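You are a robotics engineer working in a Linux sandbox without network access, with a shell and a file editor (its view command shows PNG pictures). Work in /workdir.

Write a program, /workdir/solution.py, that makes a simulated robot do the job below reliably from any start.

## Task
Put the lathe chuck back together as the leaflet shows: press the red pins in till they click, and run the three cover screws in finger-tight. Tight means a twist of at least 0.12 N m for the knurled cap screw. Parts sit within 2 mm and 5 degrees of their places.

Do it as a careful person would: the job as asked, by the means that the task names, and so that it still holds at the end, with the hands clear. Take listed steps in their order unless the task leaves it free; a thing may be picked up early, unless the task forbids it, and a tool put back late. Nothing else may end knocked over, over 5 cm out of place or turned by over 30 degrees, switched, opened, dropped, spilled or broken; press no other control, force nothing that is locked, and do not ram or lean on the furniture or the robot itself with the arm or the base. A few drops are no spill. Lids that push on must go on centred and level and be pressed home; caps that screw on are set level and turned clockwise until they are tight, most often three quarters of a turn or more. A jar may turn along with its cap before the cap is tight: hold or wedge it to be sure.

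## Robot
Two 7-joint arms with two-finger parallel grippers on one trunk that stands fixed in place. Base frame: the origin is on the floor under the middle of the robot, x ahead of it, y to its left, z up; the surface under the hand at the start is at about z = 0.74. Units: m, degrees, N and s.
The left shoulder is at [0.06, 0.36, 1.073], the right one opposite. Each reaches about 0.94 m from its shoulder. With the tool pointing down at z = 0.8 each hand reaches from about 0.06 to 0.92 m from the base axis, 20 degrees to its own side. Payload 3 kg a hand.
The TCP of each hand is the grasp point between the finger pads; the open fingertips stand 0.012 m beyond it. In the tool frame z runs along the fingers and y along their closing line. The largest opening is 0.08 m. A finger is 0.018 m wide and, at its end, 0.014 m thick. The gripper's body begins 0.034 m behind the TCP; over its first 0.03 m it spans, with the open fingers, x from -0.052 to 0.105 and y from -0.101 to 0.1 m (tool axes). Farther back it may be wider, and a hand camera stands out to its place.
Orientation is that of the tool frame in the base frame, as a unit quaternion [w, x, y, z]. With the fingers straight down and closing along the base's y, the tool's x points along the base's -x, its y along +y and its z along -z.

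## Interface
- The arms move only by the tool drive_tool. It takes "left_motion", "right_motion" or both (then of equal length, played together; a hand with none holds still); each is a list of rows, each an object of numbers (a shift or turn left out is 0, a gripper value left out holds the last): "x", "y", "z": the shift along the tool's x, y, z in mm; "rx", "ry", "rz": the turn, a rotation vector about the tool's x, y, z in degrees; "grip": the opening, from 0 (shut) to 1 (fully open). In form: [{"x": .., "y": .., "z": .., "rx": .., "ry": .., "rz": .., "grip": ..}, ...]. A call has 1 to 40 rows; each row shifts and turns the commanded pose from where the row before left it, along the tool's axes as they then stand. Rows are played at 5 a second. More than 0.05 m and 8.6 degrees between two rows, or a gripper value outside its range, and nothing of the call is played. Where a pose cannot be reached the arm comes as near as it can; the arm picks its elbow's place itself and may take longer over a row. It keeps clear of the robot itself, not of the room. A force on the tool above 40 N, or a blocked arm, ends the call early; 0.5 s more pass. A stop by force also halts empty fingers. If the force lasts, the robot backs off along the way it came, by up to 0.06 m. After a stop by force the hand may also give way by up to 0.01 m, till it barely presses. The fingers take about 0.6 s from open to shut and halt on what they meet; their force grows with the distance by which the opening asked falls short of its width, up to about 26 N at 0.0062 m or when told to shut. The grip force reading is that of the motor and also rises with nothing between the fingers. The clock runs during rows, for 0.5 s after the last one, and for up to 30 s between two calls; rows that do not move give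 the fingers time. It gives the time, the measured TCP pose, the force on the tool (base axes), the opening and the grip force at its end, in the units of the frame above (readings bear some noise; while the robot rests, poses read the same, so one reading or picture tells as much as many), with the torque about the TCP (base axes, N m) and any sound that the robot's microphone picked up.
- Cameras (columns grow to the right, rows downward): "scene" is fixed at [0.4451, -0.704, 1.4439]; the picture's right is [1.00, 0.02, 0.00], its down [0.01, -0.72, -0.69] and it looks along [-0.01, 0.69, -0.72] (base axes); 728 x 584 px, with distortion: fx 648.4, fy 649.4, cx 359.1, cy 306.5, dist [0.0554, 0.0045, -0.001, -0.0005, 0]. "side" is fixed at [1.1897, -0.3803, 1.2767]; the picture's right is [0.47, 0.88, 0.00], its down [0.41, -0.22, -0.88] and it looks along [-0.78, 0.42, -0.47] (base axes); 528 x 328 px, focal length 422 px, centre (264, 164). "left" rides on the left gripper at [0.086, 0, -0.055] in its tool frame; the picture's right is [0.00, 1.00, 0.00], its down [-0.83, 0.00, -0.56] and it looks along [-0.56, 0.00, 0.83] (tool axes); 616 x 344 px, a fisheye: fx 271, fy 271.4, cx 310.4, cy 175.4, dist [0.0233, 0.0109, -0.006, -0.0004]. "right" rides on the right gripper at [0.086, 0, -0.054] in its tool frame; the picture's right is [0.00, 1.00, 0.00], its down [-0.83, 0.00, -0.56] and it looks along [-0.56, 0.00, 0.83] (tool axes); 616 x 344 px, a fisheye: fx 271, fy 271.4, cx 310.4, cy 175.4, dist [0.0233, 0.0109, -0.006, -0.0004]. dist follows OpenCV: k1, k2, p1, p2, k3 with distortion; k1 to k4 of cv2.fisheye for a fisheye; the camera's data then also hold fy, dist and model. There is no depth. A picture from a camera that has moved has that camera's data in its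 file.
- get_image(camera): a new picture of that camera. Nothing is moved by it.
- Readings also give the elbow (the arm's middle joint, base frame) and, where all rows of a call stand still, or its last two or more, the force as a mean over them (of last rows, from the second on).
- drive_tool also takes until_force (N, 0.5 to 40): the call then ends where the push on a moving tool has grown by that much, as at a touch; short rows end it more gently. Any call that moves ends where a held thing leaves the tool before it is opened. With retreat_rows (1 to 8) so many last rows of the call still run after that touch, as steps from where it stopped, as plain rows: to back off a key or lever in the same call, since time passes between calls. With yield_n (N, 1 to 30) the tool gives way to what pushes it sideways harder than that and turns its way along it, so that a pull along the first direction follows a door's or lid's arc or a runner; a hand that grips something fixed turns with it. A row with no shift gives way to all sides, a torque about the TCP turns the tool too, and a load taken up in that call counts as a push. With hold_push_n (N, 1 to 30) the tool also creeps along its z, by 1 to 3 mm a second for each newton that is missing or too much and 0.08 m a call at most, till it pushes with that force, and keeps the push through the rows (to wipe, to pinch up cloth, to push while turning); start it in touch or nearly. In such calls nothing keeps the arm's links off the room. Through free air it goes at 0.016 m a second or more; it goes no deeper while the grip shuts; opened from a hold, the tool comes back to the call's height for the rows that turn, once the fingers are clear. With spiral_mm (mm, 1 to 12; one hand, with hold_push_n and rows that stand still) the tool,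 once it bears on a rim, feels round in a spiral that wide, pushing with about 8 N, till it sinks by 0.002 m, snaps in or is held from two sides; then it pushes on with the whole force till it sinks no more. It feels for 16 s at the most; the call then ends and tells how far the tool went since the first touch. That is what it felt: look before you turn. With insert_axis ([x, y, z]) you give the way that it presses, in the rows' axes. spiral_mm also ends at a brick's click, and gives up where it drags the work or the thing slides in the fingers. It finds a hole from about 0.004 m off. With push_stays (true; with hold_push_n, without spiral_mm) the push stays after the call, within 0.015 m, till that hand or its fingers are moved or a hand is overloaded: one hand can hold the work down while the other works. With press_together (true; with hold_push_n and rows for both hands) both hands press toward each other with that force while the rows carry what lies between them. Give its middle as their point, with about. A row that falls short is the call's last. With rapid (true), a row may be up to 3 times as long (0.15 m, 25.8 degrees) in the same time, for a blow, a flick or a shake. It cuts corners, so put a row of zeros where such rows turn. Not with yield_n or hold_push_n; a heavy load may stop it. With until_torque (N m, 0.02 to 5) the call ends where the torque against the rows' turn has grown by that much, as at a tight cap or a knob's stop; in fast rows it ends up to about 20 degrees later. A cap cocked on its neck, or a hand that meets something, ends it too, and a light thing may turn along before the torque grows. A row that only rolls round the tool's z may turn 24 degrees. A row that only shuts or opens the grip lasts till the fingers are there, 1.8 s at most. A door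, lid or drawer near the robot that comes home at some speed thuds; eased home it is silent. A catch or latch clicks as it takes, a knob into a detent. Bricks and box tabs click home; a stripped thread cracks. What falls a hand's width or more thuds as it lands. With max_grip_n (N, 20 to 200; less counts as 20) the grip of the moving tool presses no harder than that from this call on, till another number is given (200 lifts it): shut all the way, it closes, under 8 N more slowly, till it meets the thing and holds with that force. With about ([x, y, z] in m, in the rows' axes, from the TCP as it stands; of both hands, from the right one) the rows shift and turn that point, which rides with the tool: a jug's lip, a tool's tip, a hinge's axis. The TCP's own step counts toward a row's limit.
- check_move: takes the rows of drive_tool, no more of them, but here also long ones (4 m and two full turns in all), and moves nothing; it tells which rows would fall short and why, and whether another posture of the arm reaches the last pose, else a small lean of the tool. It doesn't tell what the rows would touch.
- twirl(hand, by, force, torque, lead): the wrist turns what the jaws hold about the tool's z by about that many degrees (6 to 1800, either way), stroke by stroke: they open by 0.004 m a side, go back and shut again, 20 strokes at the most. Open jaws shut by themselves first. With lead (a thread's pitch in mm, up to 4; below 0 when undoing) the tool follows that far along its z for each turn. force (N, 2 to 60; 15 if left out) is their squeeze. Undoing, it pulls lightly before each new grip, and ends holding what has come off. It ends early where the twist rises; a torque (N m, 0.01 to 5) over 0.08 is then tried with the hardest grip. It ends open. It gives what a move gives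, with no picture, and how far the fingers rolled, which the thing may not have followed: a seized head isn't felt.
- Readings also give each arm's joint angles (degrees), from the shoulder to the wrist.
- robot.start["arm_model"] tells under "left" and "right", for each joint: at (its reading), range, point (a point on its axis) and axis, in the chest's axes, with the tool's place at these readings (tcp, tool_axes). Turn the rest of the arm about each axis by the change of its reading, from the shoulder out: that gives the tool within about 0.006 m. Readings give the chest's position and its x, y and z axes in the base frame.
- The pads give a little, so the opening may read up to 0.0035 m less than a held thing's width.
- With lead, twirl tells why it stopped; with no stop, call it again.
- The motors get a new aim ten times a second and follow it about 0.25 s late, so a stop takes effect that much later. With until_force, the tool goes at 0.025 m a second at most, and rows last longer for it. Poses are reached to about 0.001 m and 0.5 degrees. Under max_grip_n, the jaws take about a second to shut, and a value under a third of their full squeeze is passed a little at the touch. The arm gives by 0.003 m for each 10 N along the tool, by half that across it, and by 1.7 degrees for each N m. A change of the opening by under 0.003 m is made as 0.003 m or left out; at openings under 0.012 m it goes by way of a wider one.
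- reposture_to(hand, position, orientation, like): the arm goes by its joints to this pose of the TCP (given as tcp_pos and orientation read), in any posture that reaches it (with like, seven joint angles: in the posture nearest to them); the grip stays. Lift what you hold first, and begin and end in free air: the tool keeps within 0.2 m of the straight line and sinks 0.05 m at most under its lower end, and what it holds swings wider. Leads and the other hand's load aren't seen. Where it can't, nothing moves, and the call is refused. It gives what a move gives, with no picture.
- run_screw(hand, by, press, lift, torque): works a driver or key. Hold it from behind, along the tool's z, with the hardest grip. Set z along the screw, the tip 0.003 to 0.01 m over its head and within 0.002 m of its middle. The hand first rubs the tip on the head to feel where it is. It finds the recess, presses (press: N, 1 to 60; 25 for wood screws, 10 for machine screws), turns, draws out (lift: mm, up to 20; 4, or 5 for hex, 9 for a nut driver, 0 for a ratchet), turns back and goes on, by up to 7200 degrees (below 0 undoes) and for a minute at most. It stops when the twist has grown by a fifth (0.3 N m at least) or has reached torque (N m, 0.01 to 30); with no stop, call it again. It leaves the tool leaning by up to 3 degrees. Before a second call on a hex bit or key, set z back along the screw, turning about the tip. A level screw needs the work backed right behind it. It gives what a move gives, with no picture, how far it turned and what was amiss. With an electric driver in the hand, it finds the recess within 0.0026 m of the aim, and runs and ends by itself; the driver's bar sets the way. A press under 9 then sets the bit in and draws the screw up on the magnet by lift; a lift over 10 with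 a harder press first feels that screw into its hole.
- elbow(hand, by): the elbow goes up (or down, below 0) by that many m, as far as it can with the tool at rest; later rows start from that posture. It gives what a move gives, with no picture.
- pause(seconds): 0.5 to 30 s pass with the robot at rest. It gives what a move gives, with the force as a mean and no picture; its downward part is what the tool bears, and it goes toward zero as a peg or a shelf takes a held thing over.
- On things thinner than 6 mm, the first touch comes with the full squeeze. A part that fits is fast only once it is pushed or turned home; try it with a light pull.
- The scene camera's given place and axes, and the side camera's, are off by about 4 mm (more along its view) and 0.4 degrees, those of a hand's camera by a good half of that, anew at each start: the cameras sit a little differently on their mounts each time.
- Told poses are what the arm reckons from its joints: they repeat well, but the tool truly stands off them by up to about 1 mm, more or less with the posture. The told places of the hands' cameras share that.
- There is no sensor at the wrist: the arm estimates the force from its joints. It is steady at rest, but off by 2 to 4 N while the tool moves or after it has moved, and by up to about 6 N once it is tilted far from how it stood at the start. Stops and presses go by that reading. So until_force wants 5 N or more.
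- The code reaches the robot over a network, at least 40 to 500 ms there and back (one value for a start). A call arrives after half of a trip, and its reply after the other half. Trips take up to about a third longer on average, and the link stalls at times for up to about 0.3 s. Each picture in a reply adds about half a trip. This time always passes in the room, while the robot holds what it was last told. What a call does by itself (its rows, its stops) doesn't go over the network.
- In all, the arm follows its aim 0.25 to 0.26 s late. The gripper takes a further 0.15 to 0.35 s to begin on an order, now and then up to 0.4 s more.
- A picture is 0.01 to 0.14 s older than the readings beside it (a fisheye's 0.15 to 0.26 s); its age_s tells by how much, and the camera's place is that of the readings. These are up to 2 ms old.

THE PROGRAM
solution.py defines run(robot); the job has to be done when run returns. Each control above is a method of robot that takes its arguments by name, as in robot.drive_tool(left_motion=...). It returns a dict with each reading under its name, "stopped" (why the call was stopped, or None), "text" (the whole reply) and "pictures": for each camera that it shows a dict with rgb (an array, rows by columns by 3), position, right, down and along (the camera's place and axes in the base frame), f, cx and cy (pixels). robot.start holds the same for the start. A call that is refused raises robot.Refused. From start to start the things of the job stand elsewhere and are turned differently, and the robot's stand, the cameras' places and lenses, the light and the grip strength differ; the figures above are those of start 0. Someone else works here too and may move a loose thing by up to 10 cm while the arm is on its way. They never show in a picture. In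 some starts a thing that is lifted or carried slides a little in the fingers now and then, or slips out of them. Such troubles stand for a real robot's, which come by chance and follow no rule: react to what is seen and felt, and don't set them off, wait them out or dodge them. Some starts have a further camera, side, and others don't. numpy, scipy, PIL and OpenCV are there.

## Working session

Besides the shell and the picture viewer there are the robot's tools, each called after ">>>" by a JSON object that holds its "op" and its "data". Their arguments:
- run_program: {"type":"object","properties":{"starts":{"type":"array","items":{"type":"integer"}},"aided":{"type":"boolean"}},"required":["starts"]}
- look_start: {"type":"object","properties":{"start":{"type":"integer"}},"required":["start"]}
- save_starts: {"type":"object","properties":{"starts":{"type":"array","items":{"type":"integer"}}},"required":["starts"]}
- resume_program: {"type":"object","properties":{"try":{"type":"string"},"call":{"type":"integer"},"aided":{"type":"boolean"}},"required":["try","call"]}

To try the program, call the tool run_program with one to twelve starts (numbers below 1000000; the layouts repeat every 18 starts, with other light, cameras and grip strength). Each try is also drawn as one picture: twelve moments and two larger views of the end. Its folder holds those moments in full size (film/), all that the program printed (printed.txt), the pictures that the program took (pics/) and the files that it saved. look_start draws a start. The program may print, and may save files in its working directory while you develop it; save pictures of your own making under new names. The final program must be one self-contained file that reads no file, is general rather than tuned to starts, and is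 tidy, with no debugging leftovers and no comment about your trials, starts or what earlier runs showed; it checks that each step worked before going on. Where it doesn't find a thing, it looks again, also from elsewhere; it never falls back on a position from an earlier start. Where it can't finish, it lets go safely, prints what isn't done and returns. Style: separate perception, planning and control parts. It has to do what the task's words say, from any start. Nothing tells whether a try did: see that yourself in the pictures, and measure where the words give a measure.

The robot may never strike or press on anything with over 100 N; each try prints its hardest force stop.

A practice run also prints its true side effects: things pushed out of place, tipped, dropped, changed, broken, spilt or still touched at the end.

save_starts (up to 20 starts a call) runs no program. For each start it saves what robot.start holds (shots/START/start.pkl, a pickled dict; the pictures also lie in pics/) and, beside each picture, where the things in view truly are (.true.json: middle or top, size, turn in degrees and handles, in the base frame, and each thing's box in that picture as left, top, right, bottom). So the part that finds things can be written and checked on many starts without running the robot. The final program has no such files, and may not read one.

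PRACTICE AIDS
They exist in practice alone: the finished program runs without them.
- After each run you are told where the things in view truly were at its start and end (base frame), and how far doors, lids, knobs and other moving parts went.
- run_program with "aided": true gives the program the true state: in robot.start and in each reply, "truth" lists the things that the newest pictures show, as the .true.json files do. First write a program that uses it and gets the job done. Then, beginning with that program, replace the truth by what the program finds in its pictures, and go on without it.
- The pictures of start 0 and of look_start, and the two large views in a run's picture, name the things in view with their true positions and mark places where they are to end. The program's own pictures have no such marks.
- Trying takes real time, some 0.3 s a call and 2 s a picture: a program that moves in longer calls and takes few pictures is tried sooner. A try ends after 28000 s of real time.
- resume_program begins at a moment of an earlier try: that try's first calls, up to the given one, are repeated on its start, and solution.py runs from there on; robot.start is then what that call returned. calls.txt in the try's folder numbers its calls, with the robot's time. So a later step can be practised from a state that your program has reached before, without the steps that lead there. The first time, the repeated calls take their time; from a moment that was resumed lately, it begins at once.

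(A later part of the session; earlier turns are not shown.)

>>> {"op": "run_program", "data": {"starts": [10801,10803,10805,10807,10809,10811,10812,10813,10814,10816,10800,10802]}}

```text
start 10801: the program ran to its end; ended at 1504 s after 758 calls; force stops 0; side effects: none; picture: runs/036_start10801/film.png
truly, at the start (base frame, m): scroll gear middle [0.424, 0.203, 0.752], turned -180.0 degrees; thrust ring middle [0.67, 0.182, 0.744], turned -40.0 degrees; back cover middle [0.513, 0.383, 0.75], turned 122.0 degrees; pinion middle [0.557, -0.104, 0.761], turned -78.0 degrees; pinion middle [0.57, -0.168, 0.761], turned -78.0 degrees; pinion middle [0.584, -0.232, 0.761], turned -78.0 degrees; retaining pin middle [0.491, -0.222, 0.746], turned -30.0 degrees; knurled cap screw middle [0.703, 0.093, 0.748], turned 94.0 degrees; retaining pin middle [0.431, 0.07, 0.746], turned -166.0 degrees; knurled cap screw middle [0.405, -0.085, 0.748], turned 84.0 degrees; retaining pin middle [0.394, 0.013, 0.746], turned -167.0 degrees; knurled cap screw middle [0.391, -0.202, 0.748], turned -59.0 degrees; parts block middle [0.613, -0.159, 0.749], turned -78.0 degrees; leaflet middle [0.872, 0.158, 0.873], turned -103.0 degrees
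truly, at the end (base frame, m): scroll gear middle [0.57, 0.1, 0.786], turned 68.0 degrees; thrust ring middle [0.57, 0.1, 0.802], turned -69.0 degrees; back cover middle [0.575, 0.093, 0.817], turned 30.0 degrees; pinion middle [0.619, 0.1, 0.794], turned 90.0 degrees; pinion middle [0.545, 0.143, 0.794], turned -150.0 degrees; pinion middle [0.546, 0.058, 0.794], turned -30.0 degrees; retaining pin middle [0.54, 0.152, 0.81], turned -147.0 degrees; knurled cap screw middle [0.6, 0.048, 0.813], turned -47.0 degrees; retaining pin middle [0.54, 0.048, 0.81], turned -66.0 degrees; knurled cap screw middle [0.6, 0.152, 0.813], turned -58.0 degrees; retaining pin middle [0.63, 0.1, 0.81], turned -178.0 degrees; knurled cap screw middle [0.51, 0.1, 0.813], turned -59.0 degrees
truly, parts that move: spray bottle trigger turns from 0 (shut) to 20 (open) degrees: -0 at the start, -0 to -0 on the way, -0 at the end
Setback with the scroll gear: the scroll gear slipped out of the fingers.
Setback with the red pin: the red pin slipped out of the fingers.
Setback with the screw: the screw slipped out of the fingers.
Setback with the screw: no hand can get at the screw.
Setback with the screw: no hand can get at the screw.
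The chuck is together: the pins are pressed home and the screws are tight.

start 10803: the program ran to its end; ended at 1298 s after 715 calls; force stops 4, the hardest at 54 N; side effects: none; picture: runs/036_start10803/film.png
truly, at the start (base frame, m): scroll gear middle [0.558, 0.192, 0.752], turned 62.0 degrees; thrust ring middle [0.303, 0.059, 0.744], turned -169.0 degrees; back cover middle [0.433, 0.389, 0.75], turned -172.0 degrees; pinion middle [0.45, -0.155, 0.761], turned -90.0 degrees; pinion middle [0.45, -0.22, 0.761], turned -90.0 degrees; pinion middle [0.45, -0.285, 0.761], turned -90.0 degrees; retaining pin middle [0.343, -0.259, 0.746], turned -94.0 degrees; knurled cap screw middle [0.467, -0.366, 0.748], turned -84.0 degrees; retaining pin middle [0.587, -0.07, 0.746], turned 143.0 degrees; knurled cap screw middle [0.326, -0.085, 0.748], turned -101.0 degrees; retaining pin middle [0.312, -0.15, 0.746], turned -56.0 degrees; knurled cap screw middle [0.62, 0.03, 0.748], turned -130.0 degrees; leaflet middle [0.767, 0.131, 0.873], turned -92.0 degrees; parts block middle [0.494, -0.22, 0.749], turned -90.0 degrees
truly, at the end (base frame, m): thrust ring middle [0.47, 0.05, 0.802], turned 34.0 degrees; back cover middle [0.462, 0.05, 0.817], turned -90.0 degrees; pinion middle [0.445, 0.093, 0.794], turned -150.0 degrees; pinion middle [0.445, 0.008, 0.794], turned -30.0 degrees; pinion middle [0.519, 0.05, 0.794], turned 90.0 degrees; retaining pin middle [0.53, 0.05, 0.81], turned -124.0 degrees; knurled cap screw middle [0.5, 0.102, 0.813], turned -60.0 degrees; retaining pin middle [0.44, 0.102, 0.81], turned 111.0 degrees; knurled cap screw middle [0.5, -0.002, 0.813], turned -75.0 degrees; retaining pin middle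 [0.44, -0.002, 0.81], turned -61.0 degrees; knurled cap screw middle [0.41, 0.05, 0.813], turned -56.0 degrees; parts block middle [0.494, -0.22, 0.749], turned -90.0 degrees
Setback with the thrust ring: it has been moved.
The chuck is together: the pins are pressed home and the screws are tight.

start 10805: the program ran to its end; ended at 1584 s after 804 calls; force stops 1, the hardest at 58 N; side effects: none; picture: runs/036_start10805/film.png
truly, at the start (base frame, m): scroll gear middle [0.325, 0.02, 0.752], turned -155.0 degrees; thrust ring middle [0.442, 0.186, 0.744], turned -177.0 degrees; back cover middle [0.476, 0.33, 0.75], turned -179.0 degrees; pinion middle [0.427, -0.3, 0.761], turned -85.0 degrees; pinion middle [0.432, -0.365, 0.761], turned -85.0 degrees; pinion middle [0.438, -0.429, 0.761], turned -85.0 degrees; retaining pin middle [0.551, -0.171, 0.746], turned -47.0 degrees; knurled cap screw middle [0.313, -0.33, 0.748], turned -13.0 degrees; retaining pin middle [0.307, -0.119, 0.746], turned -26.0 degrees; knurled cap screw middle [0.589, -0.398, 0.747], turned 28.0 degrees; retaining pin middle [0.353, -0.13, 0.746], turned 165.0 degrees; knurled cap screw middle [0.675, -0.242, 0.748], turned 79.0 degrees; leaflet middle [0.707, 0.027, 0.873], turned -82.0 degrees; parts block middle [0.476, -0.361, 0.749], turned -85.0 degrees
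truly, at the end (base frame, m): scroll gear middle [0.47, -0.05, 0.786], turned 148.0 degrees; thrust ring middle [0.47, -0.05, 0.802], turned -25.0 degrees; back cover middle [0.461, -0.05, 0.817], turned -90.0 degrees; pinion middle [0.446, -0.092, 0.794], turned -30.0 degrees; pinion middle [0.519, -0.05, 0.794], turned 90.0 degrees; pinion middle [0.445, -0.007, 0.794], turned -150.0 degrees; retaining pin middle [0.44, 0.002, 0.81], turned 129.0 degrees; knurled cap screw middle [0.41, -0.05, 0.813], turned -99.0 degrees; retaining pin middle [0.44, -0.102, 0.81], turned 60.0 degrees; knurled cap screw middle [0.5, -0.102, 0.813], turned 64.0 degrees; retaining pin middle [0.53, -0.05, 0.81], turned -87.0 degrees; knurled cap screw middle [0.5, 0.002, 0.813], turned -53.0 degrees; parts block middle [0.476, -0.361, 0.749], turned -85.0 degrees
Setback with the pinion: the pinion slipped out of the fingers.
Setback with the pinion: the pinion slipped out of the fingers.
Setback with the pinion: the left hand cannot get there.
The chuck is together: the pins are pressed home and the screws are tight.

start 10807: the program ran to its end; ended at 1412 s after 756 calls; force stops 0; side effects: none; picture: runs/036_start10807/film.png
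truly, at the start (base frame, m): scroll gear middle [0.568, 0.301, 0.752], turned -74.0 degrees; thrust ring middle [0.347, 0.107, 0.744], turned -62.0 degrees; back cover middle [0.371, 0.348, 0.75], turned -1.0 degrees; pinion middle [0.41, -0.178, 0.761], turned -88.0 degrees; pinion middle [0.412, -0.243, 0.761], turned -88.0 degrees; pinion middle [0.415, -0.308, 0.761], turned -88.0 degrees; retaining pin middle [0.428, -0.073, 0.756], turned -101.0 degrees; knurled cap screw middle [0.584, -0.09, 0.748], turned 49.0 degrees; retaining pin middle [0.476, 0.135, 0.746], turned 0.0 degrees; knurled cap screw middle [0.384, -0.09, 0.748], turned 41.0 degrees; retaining pin middle [0.609, 0.053, 0.746], turned -157.0 degrees; knurled cap screw middle [0.578, -0.14, 0.748], turned -51.0 degrees; parts block middle [0.456, -0.241, 0.749], turned -88.0 degrees; leaflet middle [0.759, 0.119, 0.873], turned -95.0 degrees
truly, at the end (base frame, m): scroll gear middle [0.47, 0.0, 0.786], turned -8.0 degrees; thrust ring middle [0.47, 0.0, 0.802], turned -58.0 degrees; back cover middle [0.474, -0.007, 0.817], turned 29.0 degrees; pinion middle [0.519, 0.0, 0.794], turned 90.0 degrees; pinion middle [0.445, 0.043, 0.794], turned -150.0 degrees; pinion middle [0.445, -0.042, 0.794], turned -30.0 degrees; retaining pin middle [0.53, 0.0, 0.81], turned -39.0 degrees; knurled cap screw middle [0.41, 0.0, 0.813], turned -85.0 degrees; retaining pin middle [0.44, 0.052, 0.81], turned 157.0 degrees; knurled cap screw middle [0.5, 0.052, 0.813], turned -43.0 degrees; retaining pin middle [0.44, -0.052, 0.81], turned -147.0 degrees; knurled cap screw middle [0.5, -0.052, 0.813], turned -86.0 degrees; parts block middle [0.456, -0.241, 0.749], turned -88.0 degrees
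Setback with the scroll gear: it has been moved.
The chuck is together: the pins are pressed home and the screws are tight.

start 10809: the program ran to its end; ended at 1343 s after 679 calls; force stops 0; side effects: none; picture: runs/036_start10809/film.png
truly, at the start (base frame, m): scroll gear middle [0.505, 0.285, 0.752], turned 5.0 degrees; thrust ring middle [0.371, 0.107, 0.744], turned -154.0 degrees; back cover middle [0.513, 0.478, 0.75], turned -128.0 degrees; pinion middle [0.436, -0.087, 0.761], turned -102.0 degrees; pinion middle [0.422, -0.151, 0.761], turned -102.0 degrees; pinion middle [0.409, -0.214, 0.761], turned -102.0 degrees; retaining pin middle [0.639, 0.129, 0.746], turned -59.0 degrees; knurled cap screw middle [0.741, -0.158, 0.748], turned -25.0 degrees; retaining pin middle [0.398, 0.037, 0.746], turned -154.0 degrees; knurled cap screw middle [0.397, -0.032, 0.751], turned 134.0 degrees; retaining pin middle [0.798, -0.153, 0.746], turned 82.0 degrees; knurled cap screw middle [0.476, -0.051, 0.752], turned 0.0 degrees; parts block middle [0.465, -0.16, 0.749], turned -102.0 degrees; leaflet middle [0.786, 0.207, 0.873], turned -90.0 degrees
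truly, at the end (base frame, m): scroll gear middle [0.52, 0.1, 0.786], turned 158.0 degrees; thrust ring middle [0.52, 0.1, 0.802], turned -6.0 degrees; back cover middle [0.524, 0.107, 0.817], turned 150.0 degrees; pinion middle [0.569, 0.1, 0.794], turned 90.0 degrees; pinion middle [0.496, 0.143, 0.794], turned -149.0 degrees; pinion middle [0.496, 0.058, 0.794], turned -30.0 degrees; retaining pin middle [0.58, 0.1, 0.81], turned -51.0 degrees; knurled cap screw middle [0.55, 0.048, 0.813], turned -63.0 degrees; retaining pin middle [0.49, 0.152, 0.81], turned -61.0 degrees; knurled cap screw middle [0.46, 0.1, 0.813], turned 99.0 degrees; retaining pin middle [0.49, 0.048, 0.81], turned -143.0 degrees; knurled cap screw middle [0.55, 0.152, 0.813], turned 21.0 degrees; parts block middle [0.465, -0.16, 0.749], turned -103.0 degrees
The chuck is together: the pins are pressed home and the screws are tight.

start 10811: the program ran to its end; ended at 1126 s after 611 calls; force stops 0; side effects: none; picture: runs/036_start10811/film.png
truly, at the start (base frame, m): scroll gear middle [0.439, 0.219, 0.752], turned 175.0 degrees; thrust ring middle [0.611, 0.138, 0.744], turned 11.0 degrees; back cover middle [0.546, 0.434, 0.75], turned 170.0 degrees; pinion middle [0.446, -0.172, 0.761], turned -90.0 degrees; pinion middle [0.445, -0.237, 0.761], turned -90.0 degrees; pinion middle [0.445, -0.302, 0.761], turned -90.0 degrees; retaining pin middle [0.64, -0.131, 0.746], turned -104.0 degrees; knurled cap screw middle [0.37, -0.068, 0.748], turned 21.0 degrees; retaining pin middle [0.474, -0.343, 0.756], turned -129.0 degrees; knurled cap screw middle [0.681, -0.199, 0.748], turned -174.0 degrees; retaining pin middle [0.339, -0.18, 0.746],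 turned 157.0 degrees; knurled cap screw middle [0.504, -0.421, 0.748], turned -177.0 degrees; parts block middle [0.489, -0.238, 0.749], turned -90.0 degrees; leaflet middle [0.782, 0.116, 0.873], turned -97.0 degrees
truly, at the end (base frame, m): scroll gear middle [0.47, 0.05, 0.786], turned 129.0 degrees; thrust ring middle [0.47, 0.05, 0.802], turned -25.0 degrees; back cover middle [0.462, 0.05, 0.817], turned -90.0 degrees; pinion middle [0.519, 0.05, 0.794], turned 91.0 degrees; pinion middle [0.445, 0.093, 0.794], turned -149.0 degrees; pinion middle [0.445, 0.008, 0.794], turned -29.0 degrees; retaining pin middle [0.53, 0.05, 0.81], turned 175.0 degrees; knurled cap screw middle [0.5, 0.102, 0.813], turned -71.0 degrees; retaining pin middle [0.44, -0.002, 0.81], turned 83.0 degrees; knurled cap screw middle [0.41, 0.05, 0.813], turned -75.0 degrees; retaining pin middle [0.44, 0.102, 0.81], turned 95.0 degrees; knurled cap screw middle [0.5, -0.002, 0.813], turned -72.0 degrees; parts block middle [0.489, -0.238, 0.749], turned -90.0 degrees
truly, parts that move: spray bottle trigger turns from 0 (shut) to 20 (open) degrees: -0 at the start, -0 to -0 on the way, -0 at the end
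The chuck is together: the pins are pressed home and the screws are tight.

start 10812: the program ran to its end; ended at 1237 s after 670 calls; force stops 0; side effects: none; picture: runs/036_start10812/film.png
truly, at the start (base frame, m): scroll gear middle [0.513, 0.215, 0.752], turned 46.0 degrees; thrust ring middle [0.605, 0.358, 0.744], turned 116.0 degrees; back cover middle [0.519, 0.496, 0.75], turned -134.0 degrees; pinion middle [0.603, -0.128, 0.761], turned -89.0 degrees; pinion middle [0.604, -0.193, 0.761], turned -89.0 degrees; pinion middle [0.606, -0.258, 0.761], turned -89.0 degrees; retaining pin middle [0.429, 0.061, 0.746], turned -104.0 degrees; knurled cap screw middle [0.639, -0.039, 0.748], turned 101.0 degrees; retaining pin middle [0.831, -0.146, 0.746], turned -10.0 degrees; knurled cap screw middle [0.454, -0.268, 0.748], turned -169.0 degrees; retaining pin middle [0.713, -0.004, 0.746], turned 37.0 degrees; knurled cap screw middle [0.559, -0.046, 0.748], turned 122.0 degrees; parts block middle [0.648, -0.192, 0.749], turned -89.0 degrees; leaflet middle [0.93, 0.135, 0.873], turned -80.0 degrees
truly, at the end (base frame, m): scroll gear middle [0.62, 0.1, 0.786], turned 47.0 degrees; thrust ring middle [0.62, 0.1, 0.802], turned -69.0 degrees; back cover middle [0.624, 0.107, 0.817], turned 150.0 degrees; pinion middle [0.595, 0.143, 0.794], turned -150.0 degrees; pinion middle [0.595, 0.057, 0.794], turned -30.0 degrees; pinion middle [0.669, 0.1, 0.794], turned 90.0 degrees; retaining pin middle [0.59, 0.048, 0.81], turned -179.0 degrees; knurled cap screw middle [0.56, 0.1, 0.813], turned -57.0 degrees; retaining pin middle [0.68, 0.1, 0.81], turned -83.0 degrees; knurled cap screw middle [0.65, 0.152, 0.813],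 turned -45.0 degrees; retaining pin middle [0.59, 0.152, 0.81], turned 72.0 degrees; knurled cap screw middle [0.65, 0.048, 0.813], turned -47.0 degrees
The chuck is together: the pins are pressed home and the screws are tight.

start 10813: the program ran to its end; ended at 1957 s after 958 calls; force stops 0; side effects: none; picture: runs/036_start10813/film.png
truly, at the start (base frame, m): scroll gear middle [0.664, 0.167, 0.752], turned -47.0 degrees; thrust ring middle [0.408, -0.017, 0.744], turned 104.0 degrees; back cover middle [0.573, 0.445, 0.75], turned -163.0 degrees; pinion middle [0.441, -0.168, 0.761], turned -71.0 degrees; pinion middle [0.462, -0.229, 0.761], turned -71.0 degrees; pinion middle [0.483, -0.291, 0.761], turned -71.0 degrees; retaining pin middle [0.525, 0.144, 0.746], turned 118.0 degrees; knurled cap screw middle [0.424, 0.064, 0.748], turned 119.0 degrees; retaining pin middle [0.525, -0.384, 0.746], turned -4.0 degrees; knurled cap screw middle [0.713, -0.02, 0.748], turned -80.0 degrees; retaining pin middle [0.503, -0.055, 0.746], turned -100.0 degrees; knurled cap screw middle [0.764, -0.233, 0.748], turned -37.0 degrees; parts block middle [0.503, -0.215, 0.749], turned -71.0 degrees; leaflet middle [0.874, 0.053, 0.873], turned -88.0 degrees
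truly, at the end (base frame, m): thrust ring middle [0.57, 0.05, 0.802], turned 161.0 degrees; back cover middle [0.575, 0.057, 0.817], turned 151.0 degrees; pinion middle [0.619, 0.05, 0.794], turned 90.0 degrees; pinion middle [0.545, 0.093, 0.794], turned -150.0 degrees; pinion middle [0.546, 0.008, 0.794], turned -30.0 degrees; retaining pin middle [0.63, 0.05, 0.81], turned -69.0 degrees; knurled cap screw middle [0.6, 0.102, 0.813], turned -70.0 degrees; retaining pin middle [0.54, -0.002, 0.81], turned 58.0 degrees; knurled cap screw middle [0.929, -0.24, 0.747], turned 97.0 degrees; retaining pin middle [0.54, 0.102, 0.81], turned -56.0 degrees; knurled cap screw middle [0.51, 0.05, 0.813], turned 103.0 degrees; parts block middle [0.503, -0.215, 0.749], turned -71.0 degrees
truly, parts that move: spray bottle trigger turns from 0 (shut) to 20 (open) degrees: -0 at the start, -0 to -0 on the way, -0 at the end
Setback with the screw: it is not where it was seen.
Setback with the screw: the screw slipped out of the fingers.
Setback with the screw: the screw slipped out of the fingers.
Setback with the screw: no hand can get at the screw.
Setback with the screw: no hand can get at the screw.
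Setback with the screw: no hand can get at the screw.
Setback with the screw: no hand can get at the screw.
Setback with the screw: no hand can get at the screw.
Setback with the screw: no hand can get at the screw.
Setback with the screw: no hand can get at the screw.
Setback with the screw: no hand can get at the screw.
Setback with the screw: no hand can get at the screw.
Setback with the screw: no hand can get at the screw.
Setback with the screw: no hand can get at the screw.
Setback with the screw: no hand can get at the screw.
Not done: the screw at 300 degrees round the chuck.

start 10814: the program ran to its end; ended at 1392 s after 667 calls; force stops 0; side effects: none; picture: runs/036_start10814/film.png
truly, at the start (base frame, m): scroll gear middle [0.642, 0.319, 0.752], turned 87.0 degrees; thrust ring middle [0.413, 0.272, 0.744], turned 6.0 degrees; back cover middle [0.62, 0.464, 0.75], turned -74.0 degrees; pinion middle [0.523, -0.11, 0.761], turned -84.0 degrees; pinion middle [0.531, -0.175, 0.761], turned -84.0 degrees; pinion middle [0.538, -0.239, 0.761], turned -84.0 degrees; retaining pin middle [0.588, 0.017, 0.746], turned -166.0 degrees; knurled cap screw middle [0.76, -0.04, 0.748], turned 141.0 degrees; retaining pin middle [0.463, 0.048, 0.746], turned 54.0 degrees; knurled cap screw middle [0.441, 0.101, 0.748], turned -127.0 degrees; retaining pin middle [0.812, -0.187, 0.746], turned 74.0 degrees; knurled cap screw middle [0.708, 0.041, 0.748], turned -8.0 degrees; parts block middle [0.574, -0.17, 0.749], turned -84.0 degrees; leaflet middle [0.864, 0.221, 0.873], turned -95.0 degrees
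truly, at the end (base frame, m): scroll gear middle [0.57, 0.15, 0.786], turned 158.0 degrees; thrust ring middle [0.57, 0.15, 0.802], turned -51.0 degrees; back cover middle [0.561, 0.15, 0.817], turned -90.0 degrees; pinion middle [0.619, 0.15, 0.794], turned 90.0 degrees; pinion middle [0.546, 0.193, 0.794], turned -150.0 degrees; pinion middle [0.546, 0.108, 0.794], turned -30.0 degrees; retaining pin middle [0.63, 0.15, 0.81], turned 125.0 degrees; knurled cap screw middle [0.6, 0.098, 0.813], turned -58.0 degrees; retaining pin middle [0.54, 0.202, 0.81], turned -170.0 degrees; knurled cap screw middle [0.6, 0.202, 0.813], turned -42.0 degrees; retaining pin middle [0.54, 0.098, 0.81], turned 168.0 degrees; knurled cap screw middle [0.51, 0.15, 0.813], turned -39.0 degrees
The chuck is together: the pins are pressed home and the screws are tight.

start 10816: the program ran to its end; ended at 1739 s after 819 calls; force stops 2, the hardest at 50 N; side effects: none; picture: runs/036_start10816/film.png
truly, at the start (base frame, m): scroll gear middle [0.374, 0.214, 0.752], turned 164.0 degrees; thrust ring middle [0.44, 0.075, 0.744], turned 129.0 degrees; back cover middle [0.539, 0.408, 0.75], turned 23.0 degrees; pinion middle [0.503, -0.294, 0.761], turned -88.0 degrees; pinion middle [0.505, -0.359, 0.761], turned -88.0 degrees; pinion middle [0.507, -0.424, 0.761], turned -88.0 degrees; retaining pin middle [0.599, -0.062, 0.756], turned -70.0 degrees; knurled cap screw middle [0.75, -0.371, 0.748], turned -104.0 degrees; retaining pin middle [0.513, -0.468, 0.751], turned -129.0 degrees; knurled cap screw middle [0.647, -0.179, 0.748], turned 47.0 degrees; retaining pin middle [0.361, -0.279, 0.746], turned -71.0 degrees; knurled cap screw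 middle [0.341, -0.344, 0.748], turned 5.0 degrees; parts block middle [0.549, -0.358, 0.749], turned -88.0 degrees
truly, at the end (base frame, m): scroll gear middle [0.52, -0.05, 0.786], turned 56.0 degrees; thrust ring middle [0.52, -0.05, 0.802], turned 157.0 degrees; back cover middle [0.525, -0.057, 0.817], turned 30.0 degrees; pinion middle [0.569, -0.05, 0.794], turned 90.0 degrees; pinion middle [0.495, -0.007, 0.794], turned -149.0 degrees; pinion middle [0.496, -0.092, 0.794], turned -30.0 degrees; retaining pin middle [0.49, -0.102, 0.81], turned 87.0 degrees; knurled cap screw middle [0.55, -0.102, 0.813], turned -70.0 degrees; retaining pin middle [0.49, 0.002, 0.81], turned -52.0 degrees; knurled cap screw middle [0.55, 0.002, 0.813], turned -53.0 degrees; retaining pin middle [0.58, -0.05, 0.81], turned 141.0 degrees; knurled cap screw middle [0.46, -0.05, 0.813], turned -87.0 degrees; parts block middle [0.549, -0.358, 0.749], turned -88.0 degrees
Setback with the red pin: the red pin slipped out of the fingers.
Setback with the red pin: the red pin slipped out of the fingers.
The chuck is together: the pins are pressed home and the screws are tight.

start 10800: the program ran to its end; ended at 1243 s after 654 calls; force stops 1, the hardest at 40 N; side effects: none; picture: runs/036_start10800/film.png
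truly, at the start (base frame, m): scroll gear middle [0.61, 0.278, 0.752], turned 50.0 degrees; thrust ring middle [0.364, 0.267, 0.744], turned 50.0 degrees; back cover middle [0.561, 0.497, 0.75], turned -104.0 degrees; pinion middle [0.37, -0.135, 0.761], turned -77.0 degrees; pinion middle [0.384, -0.198, 0.761], turned -77.0 degrees; pinion middle [0.399, -0.262, 0.761], turned -77.0 degrees; retaining pin middle [0.571, -0.294, 0.746], turned -95.0 degrees; knurled cap screw middle [0.669, 0.165, 0.748], turned 59.0 degrees; retaining pin middle [0.684, -0.002, 0.746], turned -132.0 degrees; knurled cap screw middle [0.357, -0.034, 0.748], turned 94.0 degrees; retaining pin middle [0.64, -0.073, 0.746], turned -151.0 degrees; knurled cap screw middle [0.487, -0.353, 0.748], turned 40.0 degrees; leaflet middle [0.845, 0.052, 0.873], turned -80.0 degrees; parts block middle [0.427, -0.189, 0.749], turned -77.0 degrees
truly, at the end (base frame, m): scroll gear middle [0.52, 0.1, 0.786], turned -158.0 degrees; thrust ring middle [0.52, 0.1, 0.802], turned -154.0 degrees; back cover middle [0.512, 0.1, 0.817], turned -90.0 degrees; pinion middle [0.569, 0.1, 0.794], turned 90.0 degrees; pinion middle [0.495, 0.142, 0.794], turned -150.0 degrees; pinion middle [0.496, 0.058, 0.794], turned -30.0 degrees; retaining pin middle [0.49, 0.048, 0.81], turned 90.0 degrees; knurled cap screw middle [0.55, 0.152, 0.813], turned -77.0 degrees; retaining pin middle [0.58, 0.1, 0.81], turned -61.0 degrees; knurled cap screw middle [0.46, 0.1, 0.813], turned 127.0 degrees; retaining pin middle [0.49, 0.152, 0.81], turned 150.0 degrees; knurled cap screw middle [0.55, 0.048, 0.813], turned -78.0 degrees; parts block middle [0.427, -0.189, 0.749], turned -77.0 degrees
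The chuck is together: the pins are pressed home and the screws are tight.

start 10802: the program ran to its end; ended at 1059 s after 408 calls; force stops 0; side effects: sc pinion2 on the floor; picture: runs/036_start10802/film.png
truly, at the start (base frame, m): scroll gear middle [0.607, 0.175, 0.752], turned -33.0 degrees; thrust ring middle [0.468, 0.189, 0.744], turned -67.0 degrees; back cover middle [0.508, 0.328, 0.75], turned 92.0 degrees; pinion middle [0.542, -0.162, 0.761], turned -86.0 degrees; pinion middle [0.546, -0.227, 0.761], turned -86.0 degrees; pinion middle [0.551, -0.292, 0.761], turned -86.0 degrees; retaining pin middle [0.378, 0.043, 0.746], turned -8.0 degrees; knurled cap screw middle [0.334, 0.118, 0.748], turned 76.0 degrees; retaining pin middle [0.366, -0.103, 0.746], turned -86.0 degrees; knurled cap screw middle [0.361, -0.012, 0.748], turned -131.0 degrees; retaining pin middle [0.357, -0.299, 0.746], turned -129.0 degrees; knurled cap screw middle [0.421, -0.198, 0.748], turned -36.0 degrees; parts block middle [0.59, -0.224, 0.749], turned -86.0 degrees; leaflet middle [0.808, 0.155, 0.873], turned -86.0 degrees
truly, at the end (base frame, m): scroll gear middle [0.52, 0.05, 0.786], turned 172.0 degrees; thrust ring middle [0.52, 0.05, 0.802], turned -10.0 degrees; back cover middle [0.508, 0.328, 0.75], turned 92.0 degrees; pinion middle [0.495, 0.093, 0.794], turned -150.0 degrees; pinion middle [0.496, 0.008, 0.794], turned -30.0 degrees; pinion middle [0.548, -0.955, 0.009], turned -80.0 degrees; retaining pin middle [0.378, 0.043, 0.746], turned -8.0 degrees; knurled cap screw middle [0.334, 0.118, 0.748], turned 76.0 degrees; retaining pin middle [0.366, -0.103, 0.746], turned -86.0 degrees; knurled cap screw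 middle [0.361, -0.012, 0.748], turned -131.0 degrees; retaining pin middle [0.357, -0.299, 0.746], turned -129.0 degrees; knurled cap screw middle [0.421, -0.198, 0.748], turned -36.0 degrees; parts block middle [0.59, -0.224, 0.749], turned -86.0 degrees
Setback with the pinion: the pinion slipped out of the fingers.
Setback with the pinion: it is not where it was seen.
Setback with the pinion: it is not where it was seen.
Setback with the pinion: it is not where it was seen.
Setback with the pinion: it is not where it was seen.
Setback with the pinion: it is not where it was seen.
Setback with the pinion: it is not where it was seen.
Setback with the pinion: it is not where it was seen.
Setback with the pinion: it is not where it was seen.
Setback with the pinion: it is not where it was seen.
Setback with the pinion: it is not where it was seen.
Not done: the pinion at 240 degrees round the chuck.
Not done: the red pin at 0 degrees round the chuck.
Not done: the red pin at 120 degrees round the chuck.
Not done: the red pin at 240 degrees round the chuck.
Not done: the cover at 60 degrees round the chuck.
Not done: the screw at 60 degrees round the chuck.
Not done: the screw at 180 degrees round the chuck.
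Not done: the screw at 300 degrees round the chuck.
```

```bash
cd /workdir; ls runs/036_start10802/film; ls runs/036_start10802/pics | grep png | head -40 | tr '\n' ' '; echo; sed -n 84,135p runs/036_start10802/calls.txt | awk '{printf "%s:%s:%s ",$1,$2,substr($4,1,3)}'; echo; ls runs/036_start10813/film | tr '\n' ' '
```

```text
00_0s.png
01_50s.png
02_75s.png
03_117s.png
04_172s.png
05_215s.png
06_310s.png
07_398s.png
08_595s.png
09_835s.png
10_928s.png
11_1059s.png
000_left.png 000_right.png 000_scene.png 000_side.png 006_left.png 008_left.png 012_right.png 015_right.png 018_right.png 020_right.png 024_left.png 027_left.png 029_left.png 032_left.png 036_left.png 046_left.png 058_left.png 061_left.png 065_left.png 074_left.png 086_right.png 088_right.png 092_right.png 102_right.png 120_right.png 123_right.png 126_right.png 134_right.png 149_right.png 151_right.png 155_right.png 164_left.png 166_left.png 170_right.png 173_right.png 176_right.png 178_right.png 182_left.png 184_left.png 187_right.png 
84:178.4:dri 85:182.2:dri 86:183.5:dri 87:184.9:dri 88:186.2:dri 89:189.6:dri 90:190.9:dri 91:192.2:dri 92:194.0:dri 93:195.5:dri 94:198.1:rep 95:200.0:dri 96:200.2:get 97:203.7:rep 98:204.0:get 99:210.2:dri 100:212.0:rep 101:212.2:get 102:214.9:dri 103:216.9:dri 104:218.2:dri 105:220.0:dri 106:222.2:rep 107:223.6:dri 108:223.8:get 109:225.3:dri 110:226.5:dri 111:230.2:dri 112:231.6:dri 113:232.9:dri 114:234.3:dri 115:237.8:dri 116:239.1:dri 117:240.5:dri 118:241.9:dri 119:243.6:dri 120:246.1:rep 121:246.4:get 122:250.6:rep 123:250.8:get 124:256.8:dri 125:260.6:rep 126:260.8:get 127:263.5:dri 128:265.5:dri 129:266.8:dri 130:268.3:dri 131:270.8:rep 132:272.1:dri 133:274.1:rep 134:274.3:get 135:277.2:rep 
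00_0s.png 01_62s.png 02_116s.png 03_195s.png 04_302s.png 05_462s.png 06_714s.png 07_879s.png 08_1086s.png 09_1338s.png 10_1650s.png 11_1957s.png 
```

View /workdir/runs/036_start10813/film.png

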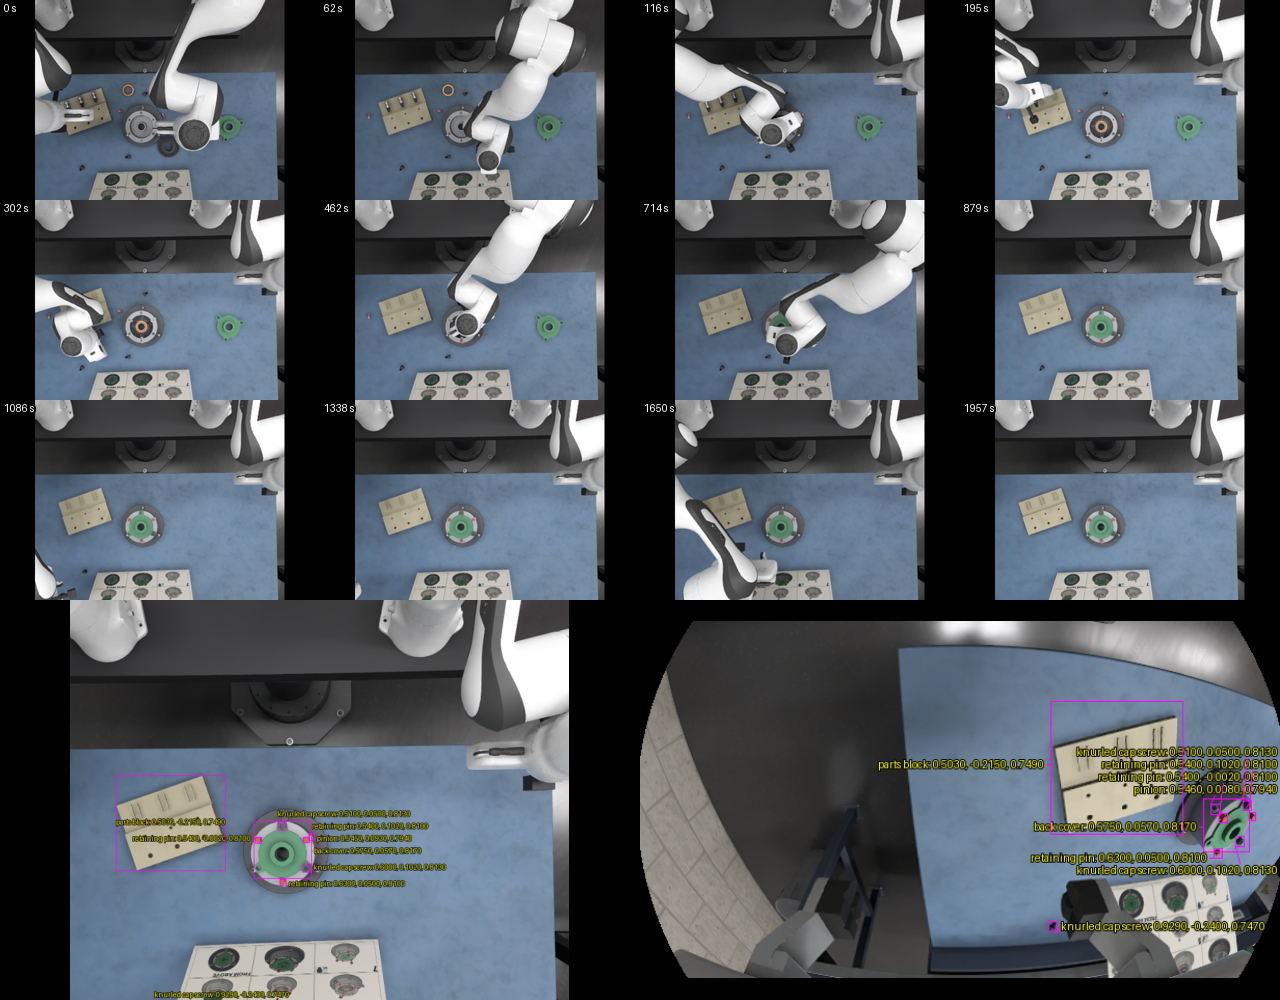

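```bash
cd /workdir && ls && wc -l src/*.py solution.py && cat src/f_planning.py
```

```text
dev
pics
runs
shots
solution.py
src
start0
   134 src/a_geometry.py
   228 src/b_shapes.py
   155 src/c_fit.py
   317 src/d_scene.py
   169 src/e_close.py
   194 src/f_planning.py
   250 src/g_grasps.py
   173 src/h_control.py
   436 src/i_job.py
  2054 solution.py
  4110 total
# ======================================================================================================
# Planning: where the hands can be, and how they get there
# ======================================================================================================

class Setback(Exception):
    """A step did not work out; the job looks afresh and tries it again."""


class Lost(Setback):
    """A part has left the fingers, or is not where it was put."""


class NoWay(Setback):
    """A move was not begun, for want of a route or because the robot refused it."""


class Kinematics:
    """An arm's joints, from the model that the robot gives at the start."""
    EASY_POSTURE = np.array([15.0, 15, 10, 130, 0, 45, 0])
    STIFFNESS = np.array([0.3, 0.06, 0.3, 0.06, 0.15, 0.06, 0])
    MARGINS = np.array([(10, -10), (8, -8), (10, -10), (15, -7), (10, -10), (8, -8), (14, -14)])

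    def __init__(self, start, side):
        model = start["arm_model"][side]
        chest = frame(np.transpose(start["chest axes"]), 1000 * np.array(start["chest position"]))
        self.inward = -1 if side == "left" else 1
        self.rest, self.limits = np.array(model["at"]), np.array(model["range"], float)
        self.pivots = apply(chest, 1000 * np.array(model["point"]))
        self.axes = unit(np.array(model["axis"]) @ chest[:3, :3].T)
        self.tool = chest @ frame(np.transpose(model["tool_axes"]), 1000 * np.array(model["tcp"]))

    def forward(self, joints):
        """The tool poses, and the joints' pivots and axes, for a stack of postures."""
        carried, pivots, axes = frame() * np.ones((len(joints), 1, 1)), [], []
        for pivot, axis, angle in zip(self.pivots, self.axes, (joints - self.rest).T):
            pivots.append(apply(carried, pivot))
            axes.append(carried[:, :3, :3] @ axis)
            carried = carried @ frame(origin=pivot) @ turn(axis, angle) @ frame(origin=-pivot)
        return carried @ self.tool, np.stack(pivots, 1), np.stack(axes, 1)

    def solve(self, goals):
        """An easy posture for each goal, and whether it gets there well within the joints' ranges."""
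        joints = np.tile(self.EASY_POSTURE, (len(goals), 1))
        (low, high), middle = (self.limits + self.MARGINS).T, self.limits[6].mean()
        joints[:, 6] = self.twist_to(goals, joints)
        for step in range(40):
            tools, pivots, axes = self.forward(joints)
            twist = Rotation.from_matrix(goals[:, :3, :3] @ np.swapaxes(tools[:, :3, :3], 1, 2)).as_rotvec()
            error = np.hstack([place(goals) - place(tools), 300 * twist])
            jacobian = np.radians(np.dstack([np.cross(axes, place(tools)[:, None] - pivots), 300 * axes]))
            ease = (self.EASY_POSTURE - joints) * self.STIFFNESS * (step < 28)
            change = self.joint_step(jacobian, error, ease)
            free = ~(((joints <= low) & (change < 0)) | ((joints >= high) & (change > 0))) | (np.arange(7) == 6)
            change = self.joint_step(jacobian * free[..., None], error, ease * free)
            joints += change * np.minimum(1, 20 / (np.abs(change).max(1, keepdims=True) + 1e-9))
            joints[:, :6] = np.clip(joints[:, :6], low[:6], high[:6])
            joints[:, 6] = middle + wrap(joints[:, 6] - middle)
        return joints, (np.linalg.norm(error, axis=1) < 1.5) & (joints[:, 6] > low[6]) & (joints[:, 6] < high[6])

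    @staticmethod
    def joint_step(jacobian, error, ease):
        """The change of the joints nearest to `ease` that takes the tool's error away."""
        gain = jacobian @ np.linalg.inv(np.swapaxes(jacobian, 1, 2) @ jacobian + 0.03 * np.eye(6))
        return ease + (gain @ (error - (ease[:, None] @ jacobian)[:, 0])[..., None])[..., 0]

    def twist_to(self, goals, joints):
        tools, _, axes = self.forward(joints)
        step = inverse(tools) @ goals
        roll = np.degrees(np.arctan2(step[:, 1, 0] - step[:, 0, 1], step[:, 0, 0] + step[:, 1, 1]))
        return joints[:, 6] + roll * np.sign((axes[:, 6] * axis_of(tools)).sum(1))

    def strain(self, joints):
        return np.abs((joints - self.EASY_POSTURE) * self.STIFFNESS).sum(-1) / 10

    def cramp(self, joints):
        """How near the wrist is to the end of its roll, and the elbow to being folded up or stretched out."""
        roll_left, elbow = np.abs(joints[..., 6, None] - self.limits[6]).min(-1), joints[..., 3]
        cramp = 0.8 * ramp(roll_left, 40, 14) + 2.5 * ramp(elbow, 150, 168) + 3 * ramp(elbow, 50, 28)
        return np.where(elbow < 28, np.inf, cramp)

    def link_balls(self, joints):
        """The centres of balls of LINK_RADIUS that hold the forearm, which bulges to one side of the wrist."""
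        _, pivots, axes = self.forward(joints)
        line = pivots[:, 4:5] + np.linspace(0, 1, 6)[:, None] * (pivots[:, 3:4] - pivots[:, 4:5])
        return np.hstack([line, line[:, :3] + self.inward * vector(62, 58, 40)[:, None] * axes[:, 5:6]])


LINK_RADIUS, WRIST_RADIUS, BASE_RADIUS, GREATEST_STRAIN = 68.0, 47.0, 125.0, 3.0
# The gripper's body, the camera on its strut, and what stands out from the wrist, in the tool's frame.
HAND_BOXES = [((-21, -102, -55), (21, 102, -35)), ((-27, -102, -126), (27, 102, -55)),
              ((-52, -19, -78), (-27, 19, -44)), ((72, -13, -84), (108, 13, -49)), ((27, -6, -98), (72, 6, -69)),
              ((-33, -40, -110), (33, 40, -78)), ((-33, 30, -157), (33, 94, -112))]


def box_points(low, high, spacing):
    counts = 1 + np.ceil(np.subtract(high, low) / spacing).astype(int)
    points = vector(*combinations(*map(np.linspace, low, high, counts)))
    return points[box_distance(points, low, high) > -0.1]


def hand_balls(opening, load=None):
    """Points on the hand, and on the part (shape, pose in the hand) it carries, with the room each is to keep."""
    fingers = np.vstack([box_points(low, high, 6 if high[2] > 0 else 11) for low, high in finger_boxes(opening)])
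    angle, back = combinations(np.arange(0, 360, 30), np.linspace(-110, -260, 5))
    rest = [box_points(low, high, 19 if high[2] > -50 else 36) for low, high in HAND_BOXES]
    points = np.vstack([fingers] + rest + [WRIST_RADIUS * heading(angle) + vector(z=back)])
    room = np.interp(points[:, 2], (-200, -35, -34, PAD_BACK - 1, PAD_BACK), (8, 3, 2, 2, 0.8))
    if load:
        carried = apply(load[1], load[0].skin[::2])
        points, room = np.vstack([points, carried]), np.r_[room, np.zeros(len(carried))]
    return points, room


class Planner:
    def __init__(self, scene, shoulders):
        self.scene, self.shoulders = scene, shoulders

    def room(self, tools, opening, ignore=(), load=None):
        """For each tool pose, the room to spare towards the things on the table, and towards the table."""
        points, keep = hand_balls(opening, load)
        placed = apply(tools, points)
        clearance = np.min([self.scene.clearance(placed, ignore)]
                           + [level_distance(placed, shoulder) - BASE_RADIUS for shoulder in self.shoulders], 0)
        return (clearance - keep).min(-1), (placed[..., 2] - TABLE - keep).min(-1)

    def link_room(self, arm, joints):
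        centres = arm.kinematics.link_balls(joints)
        return np.minimum(self.scene.clearance(centres), centres[..., 2] - TABLE).min(-1) - LINK_RADIUS

    def costs(self, arm, tools, opening, ignore=(), load=None, wish=8.0):
        """What each tool pose costs in tightness and strain (infinite where it cannot be taken), and its posture."""
        cost, joints = np.full(len(tools), np.inf), np.zeros((len(tools), 7))
        room, above = np.hstack([np.zeros((2, 0))] + [self.room(tools[i:i + 200], opening, ignore, load)
                                                      for i in range(0, len(tools), 200)])
        free = (room > 0) & (above > -0.1) & (place(tools)[:, 1] * arm.sign > -270)
        if free.any():
            joints[free], reached = arm.kinematics.solve(tools[free])
            strain = arm.kinematics.strain(joints[free])
            reached &= (strain < GREATEST_STRAIN) & (self.link_room(arm, joints[free]) > 0)
            tightness = arm.kinematics.cramp(joints[free]) + 4 * ramp(room[free], wish, 0) ** 2
            cost[free] = np.where(reached, strain + tightness, np.inf)
        return cost, joints

    def lifts(self, arm, pose):
        """The pose and those straight above it that the arm can take, as (pose, posture)."""
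        poses = raised(pose, np.array([0, 25, 50, 80, 130, 200, 280]))
        poses = poses[poses[:, 2, 3] <= max(pose[2, 3], 1100)]
        joints, reached = arm.kinematics.solve(poses)
        clear = self.room(poses, arm.opening, load=arm.load)[0] > 0
        reached &= clear & (arm.kinematics.strain(joints) < GREATEST_STRAIN)
        count = 1 + int(np.cumprod(reached[1:]).sum())
        return list(zip(poses[:count], joints[:count]))

    def route(self, arm, goal, refused):
        """Stops (pose, posture) that lead to the goal: straight up and down at the ends, by the joints between.
        A stop without a posture is reached in a straight line. No leg is like one of those refused."""
        def usable(leg):
            return all(np.abs(leg - other).max() > 7 for other in refused) and self.leg_room(arm, *leg) > margin

        rises, falls = [(arm.tool, arm.joints)] + self.lifts(arm, arm.tool)[1:], self.lifts(arm, goal)
        ends = sorted(product(rises, falls), key=lambda pair: sum(pose[2, 3] for pose, _ in pair))
        turning = downward(vector(*combinations([430], (150 * arm.sign, 330 * arm.sign), (950, 1070))), 180)
        detours = [[]] + [[stop] for stop in zip(turning, arm.kinematics.solve(turning)[0])]
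        for margin, between in product((15, 6), detours):
            for rise, fall in ends:
                stops = [rise] + between + [fall]
                if all(usable(np.array([a[1], b[1]])) for a, b in zip(stops, stops[1:])):
                    return [(rise[0], None)] + stops[1:] + [(goal, None)]
        raise NoWay("there is no clear way for the %s hand" % arm.side)

    def leg_room(self, arm, start, end):
        joints = start + np.linspace(0, 1, 6 + int(np.abs(end - start).max() / 7))[:, None] * (end - start)
        tools = arm.kinematics.forward(joints)[0]
        room, above = self.room(tools, arm.opening, load=arm.load)
        other, hand = arm.other, apply(tools, hand_balls(arm.opening)[0][::2])
        to_hand = cKDTree(apply(other.tool, hand_balls(other.opening)[0])).query(hand)[0].min()
        to_links = cKDTree(other.kinematics.link_balls(other.joints[None])[0]).query(hand)[0].min() - LINK_RADIUS
        return min(room.min(), above.min() - 15, self.link_room(arm, joints).min(), to_hand - 10, to_links)

    def viewpoints(self, arm, target, earlier, distances, ignore):
        """The best tool poses from which the camera has a clear, close view of the target, unlike the earlier views."""
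        yaw, pitch, distance = combinations(np.arange(0, 360, 30), (-22, 0, 18, 34), distances)
        tools = downward(np.zeros(3), yaw, pitch)
        cameras = tools @ arm.mount
        eyes = target - distance[:, None] * axis_of(cameras)
        tools = frame(origin=eyes - place(cameras)) @ tools
        cost, joints = self.costs(arm, raised(tools, -18), FULL_OPENING, wish=15)
        cost += 6 * ramp(self.scene.sight(eyes, target, ignore), 6, 0)
        cost += distance / 40 + np.abs(pitch) / 25 + np.abs(joints - arm.joints).max(1) / 120
        for view in earlier:
            cost += 6 * ramp(angle_between(eyes - target, place(view.pose) - target), 45, 15)
        return [tools[i] for i in np.argsort(cost)[:9:3] if np.isfinite(cost[i])]
```

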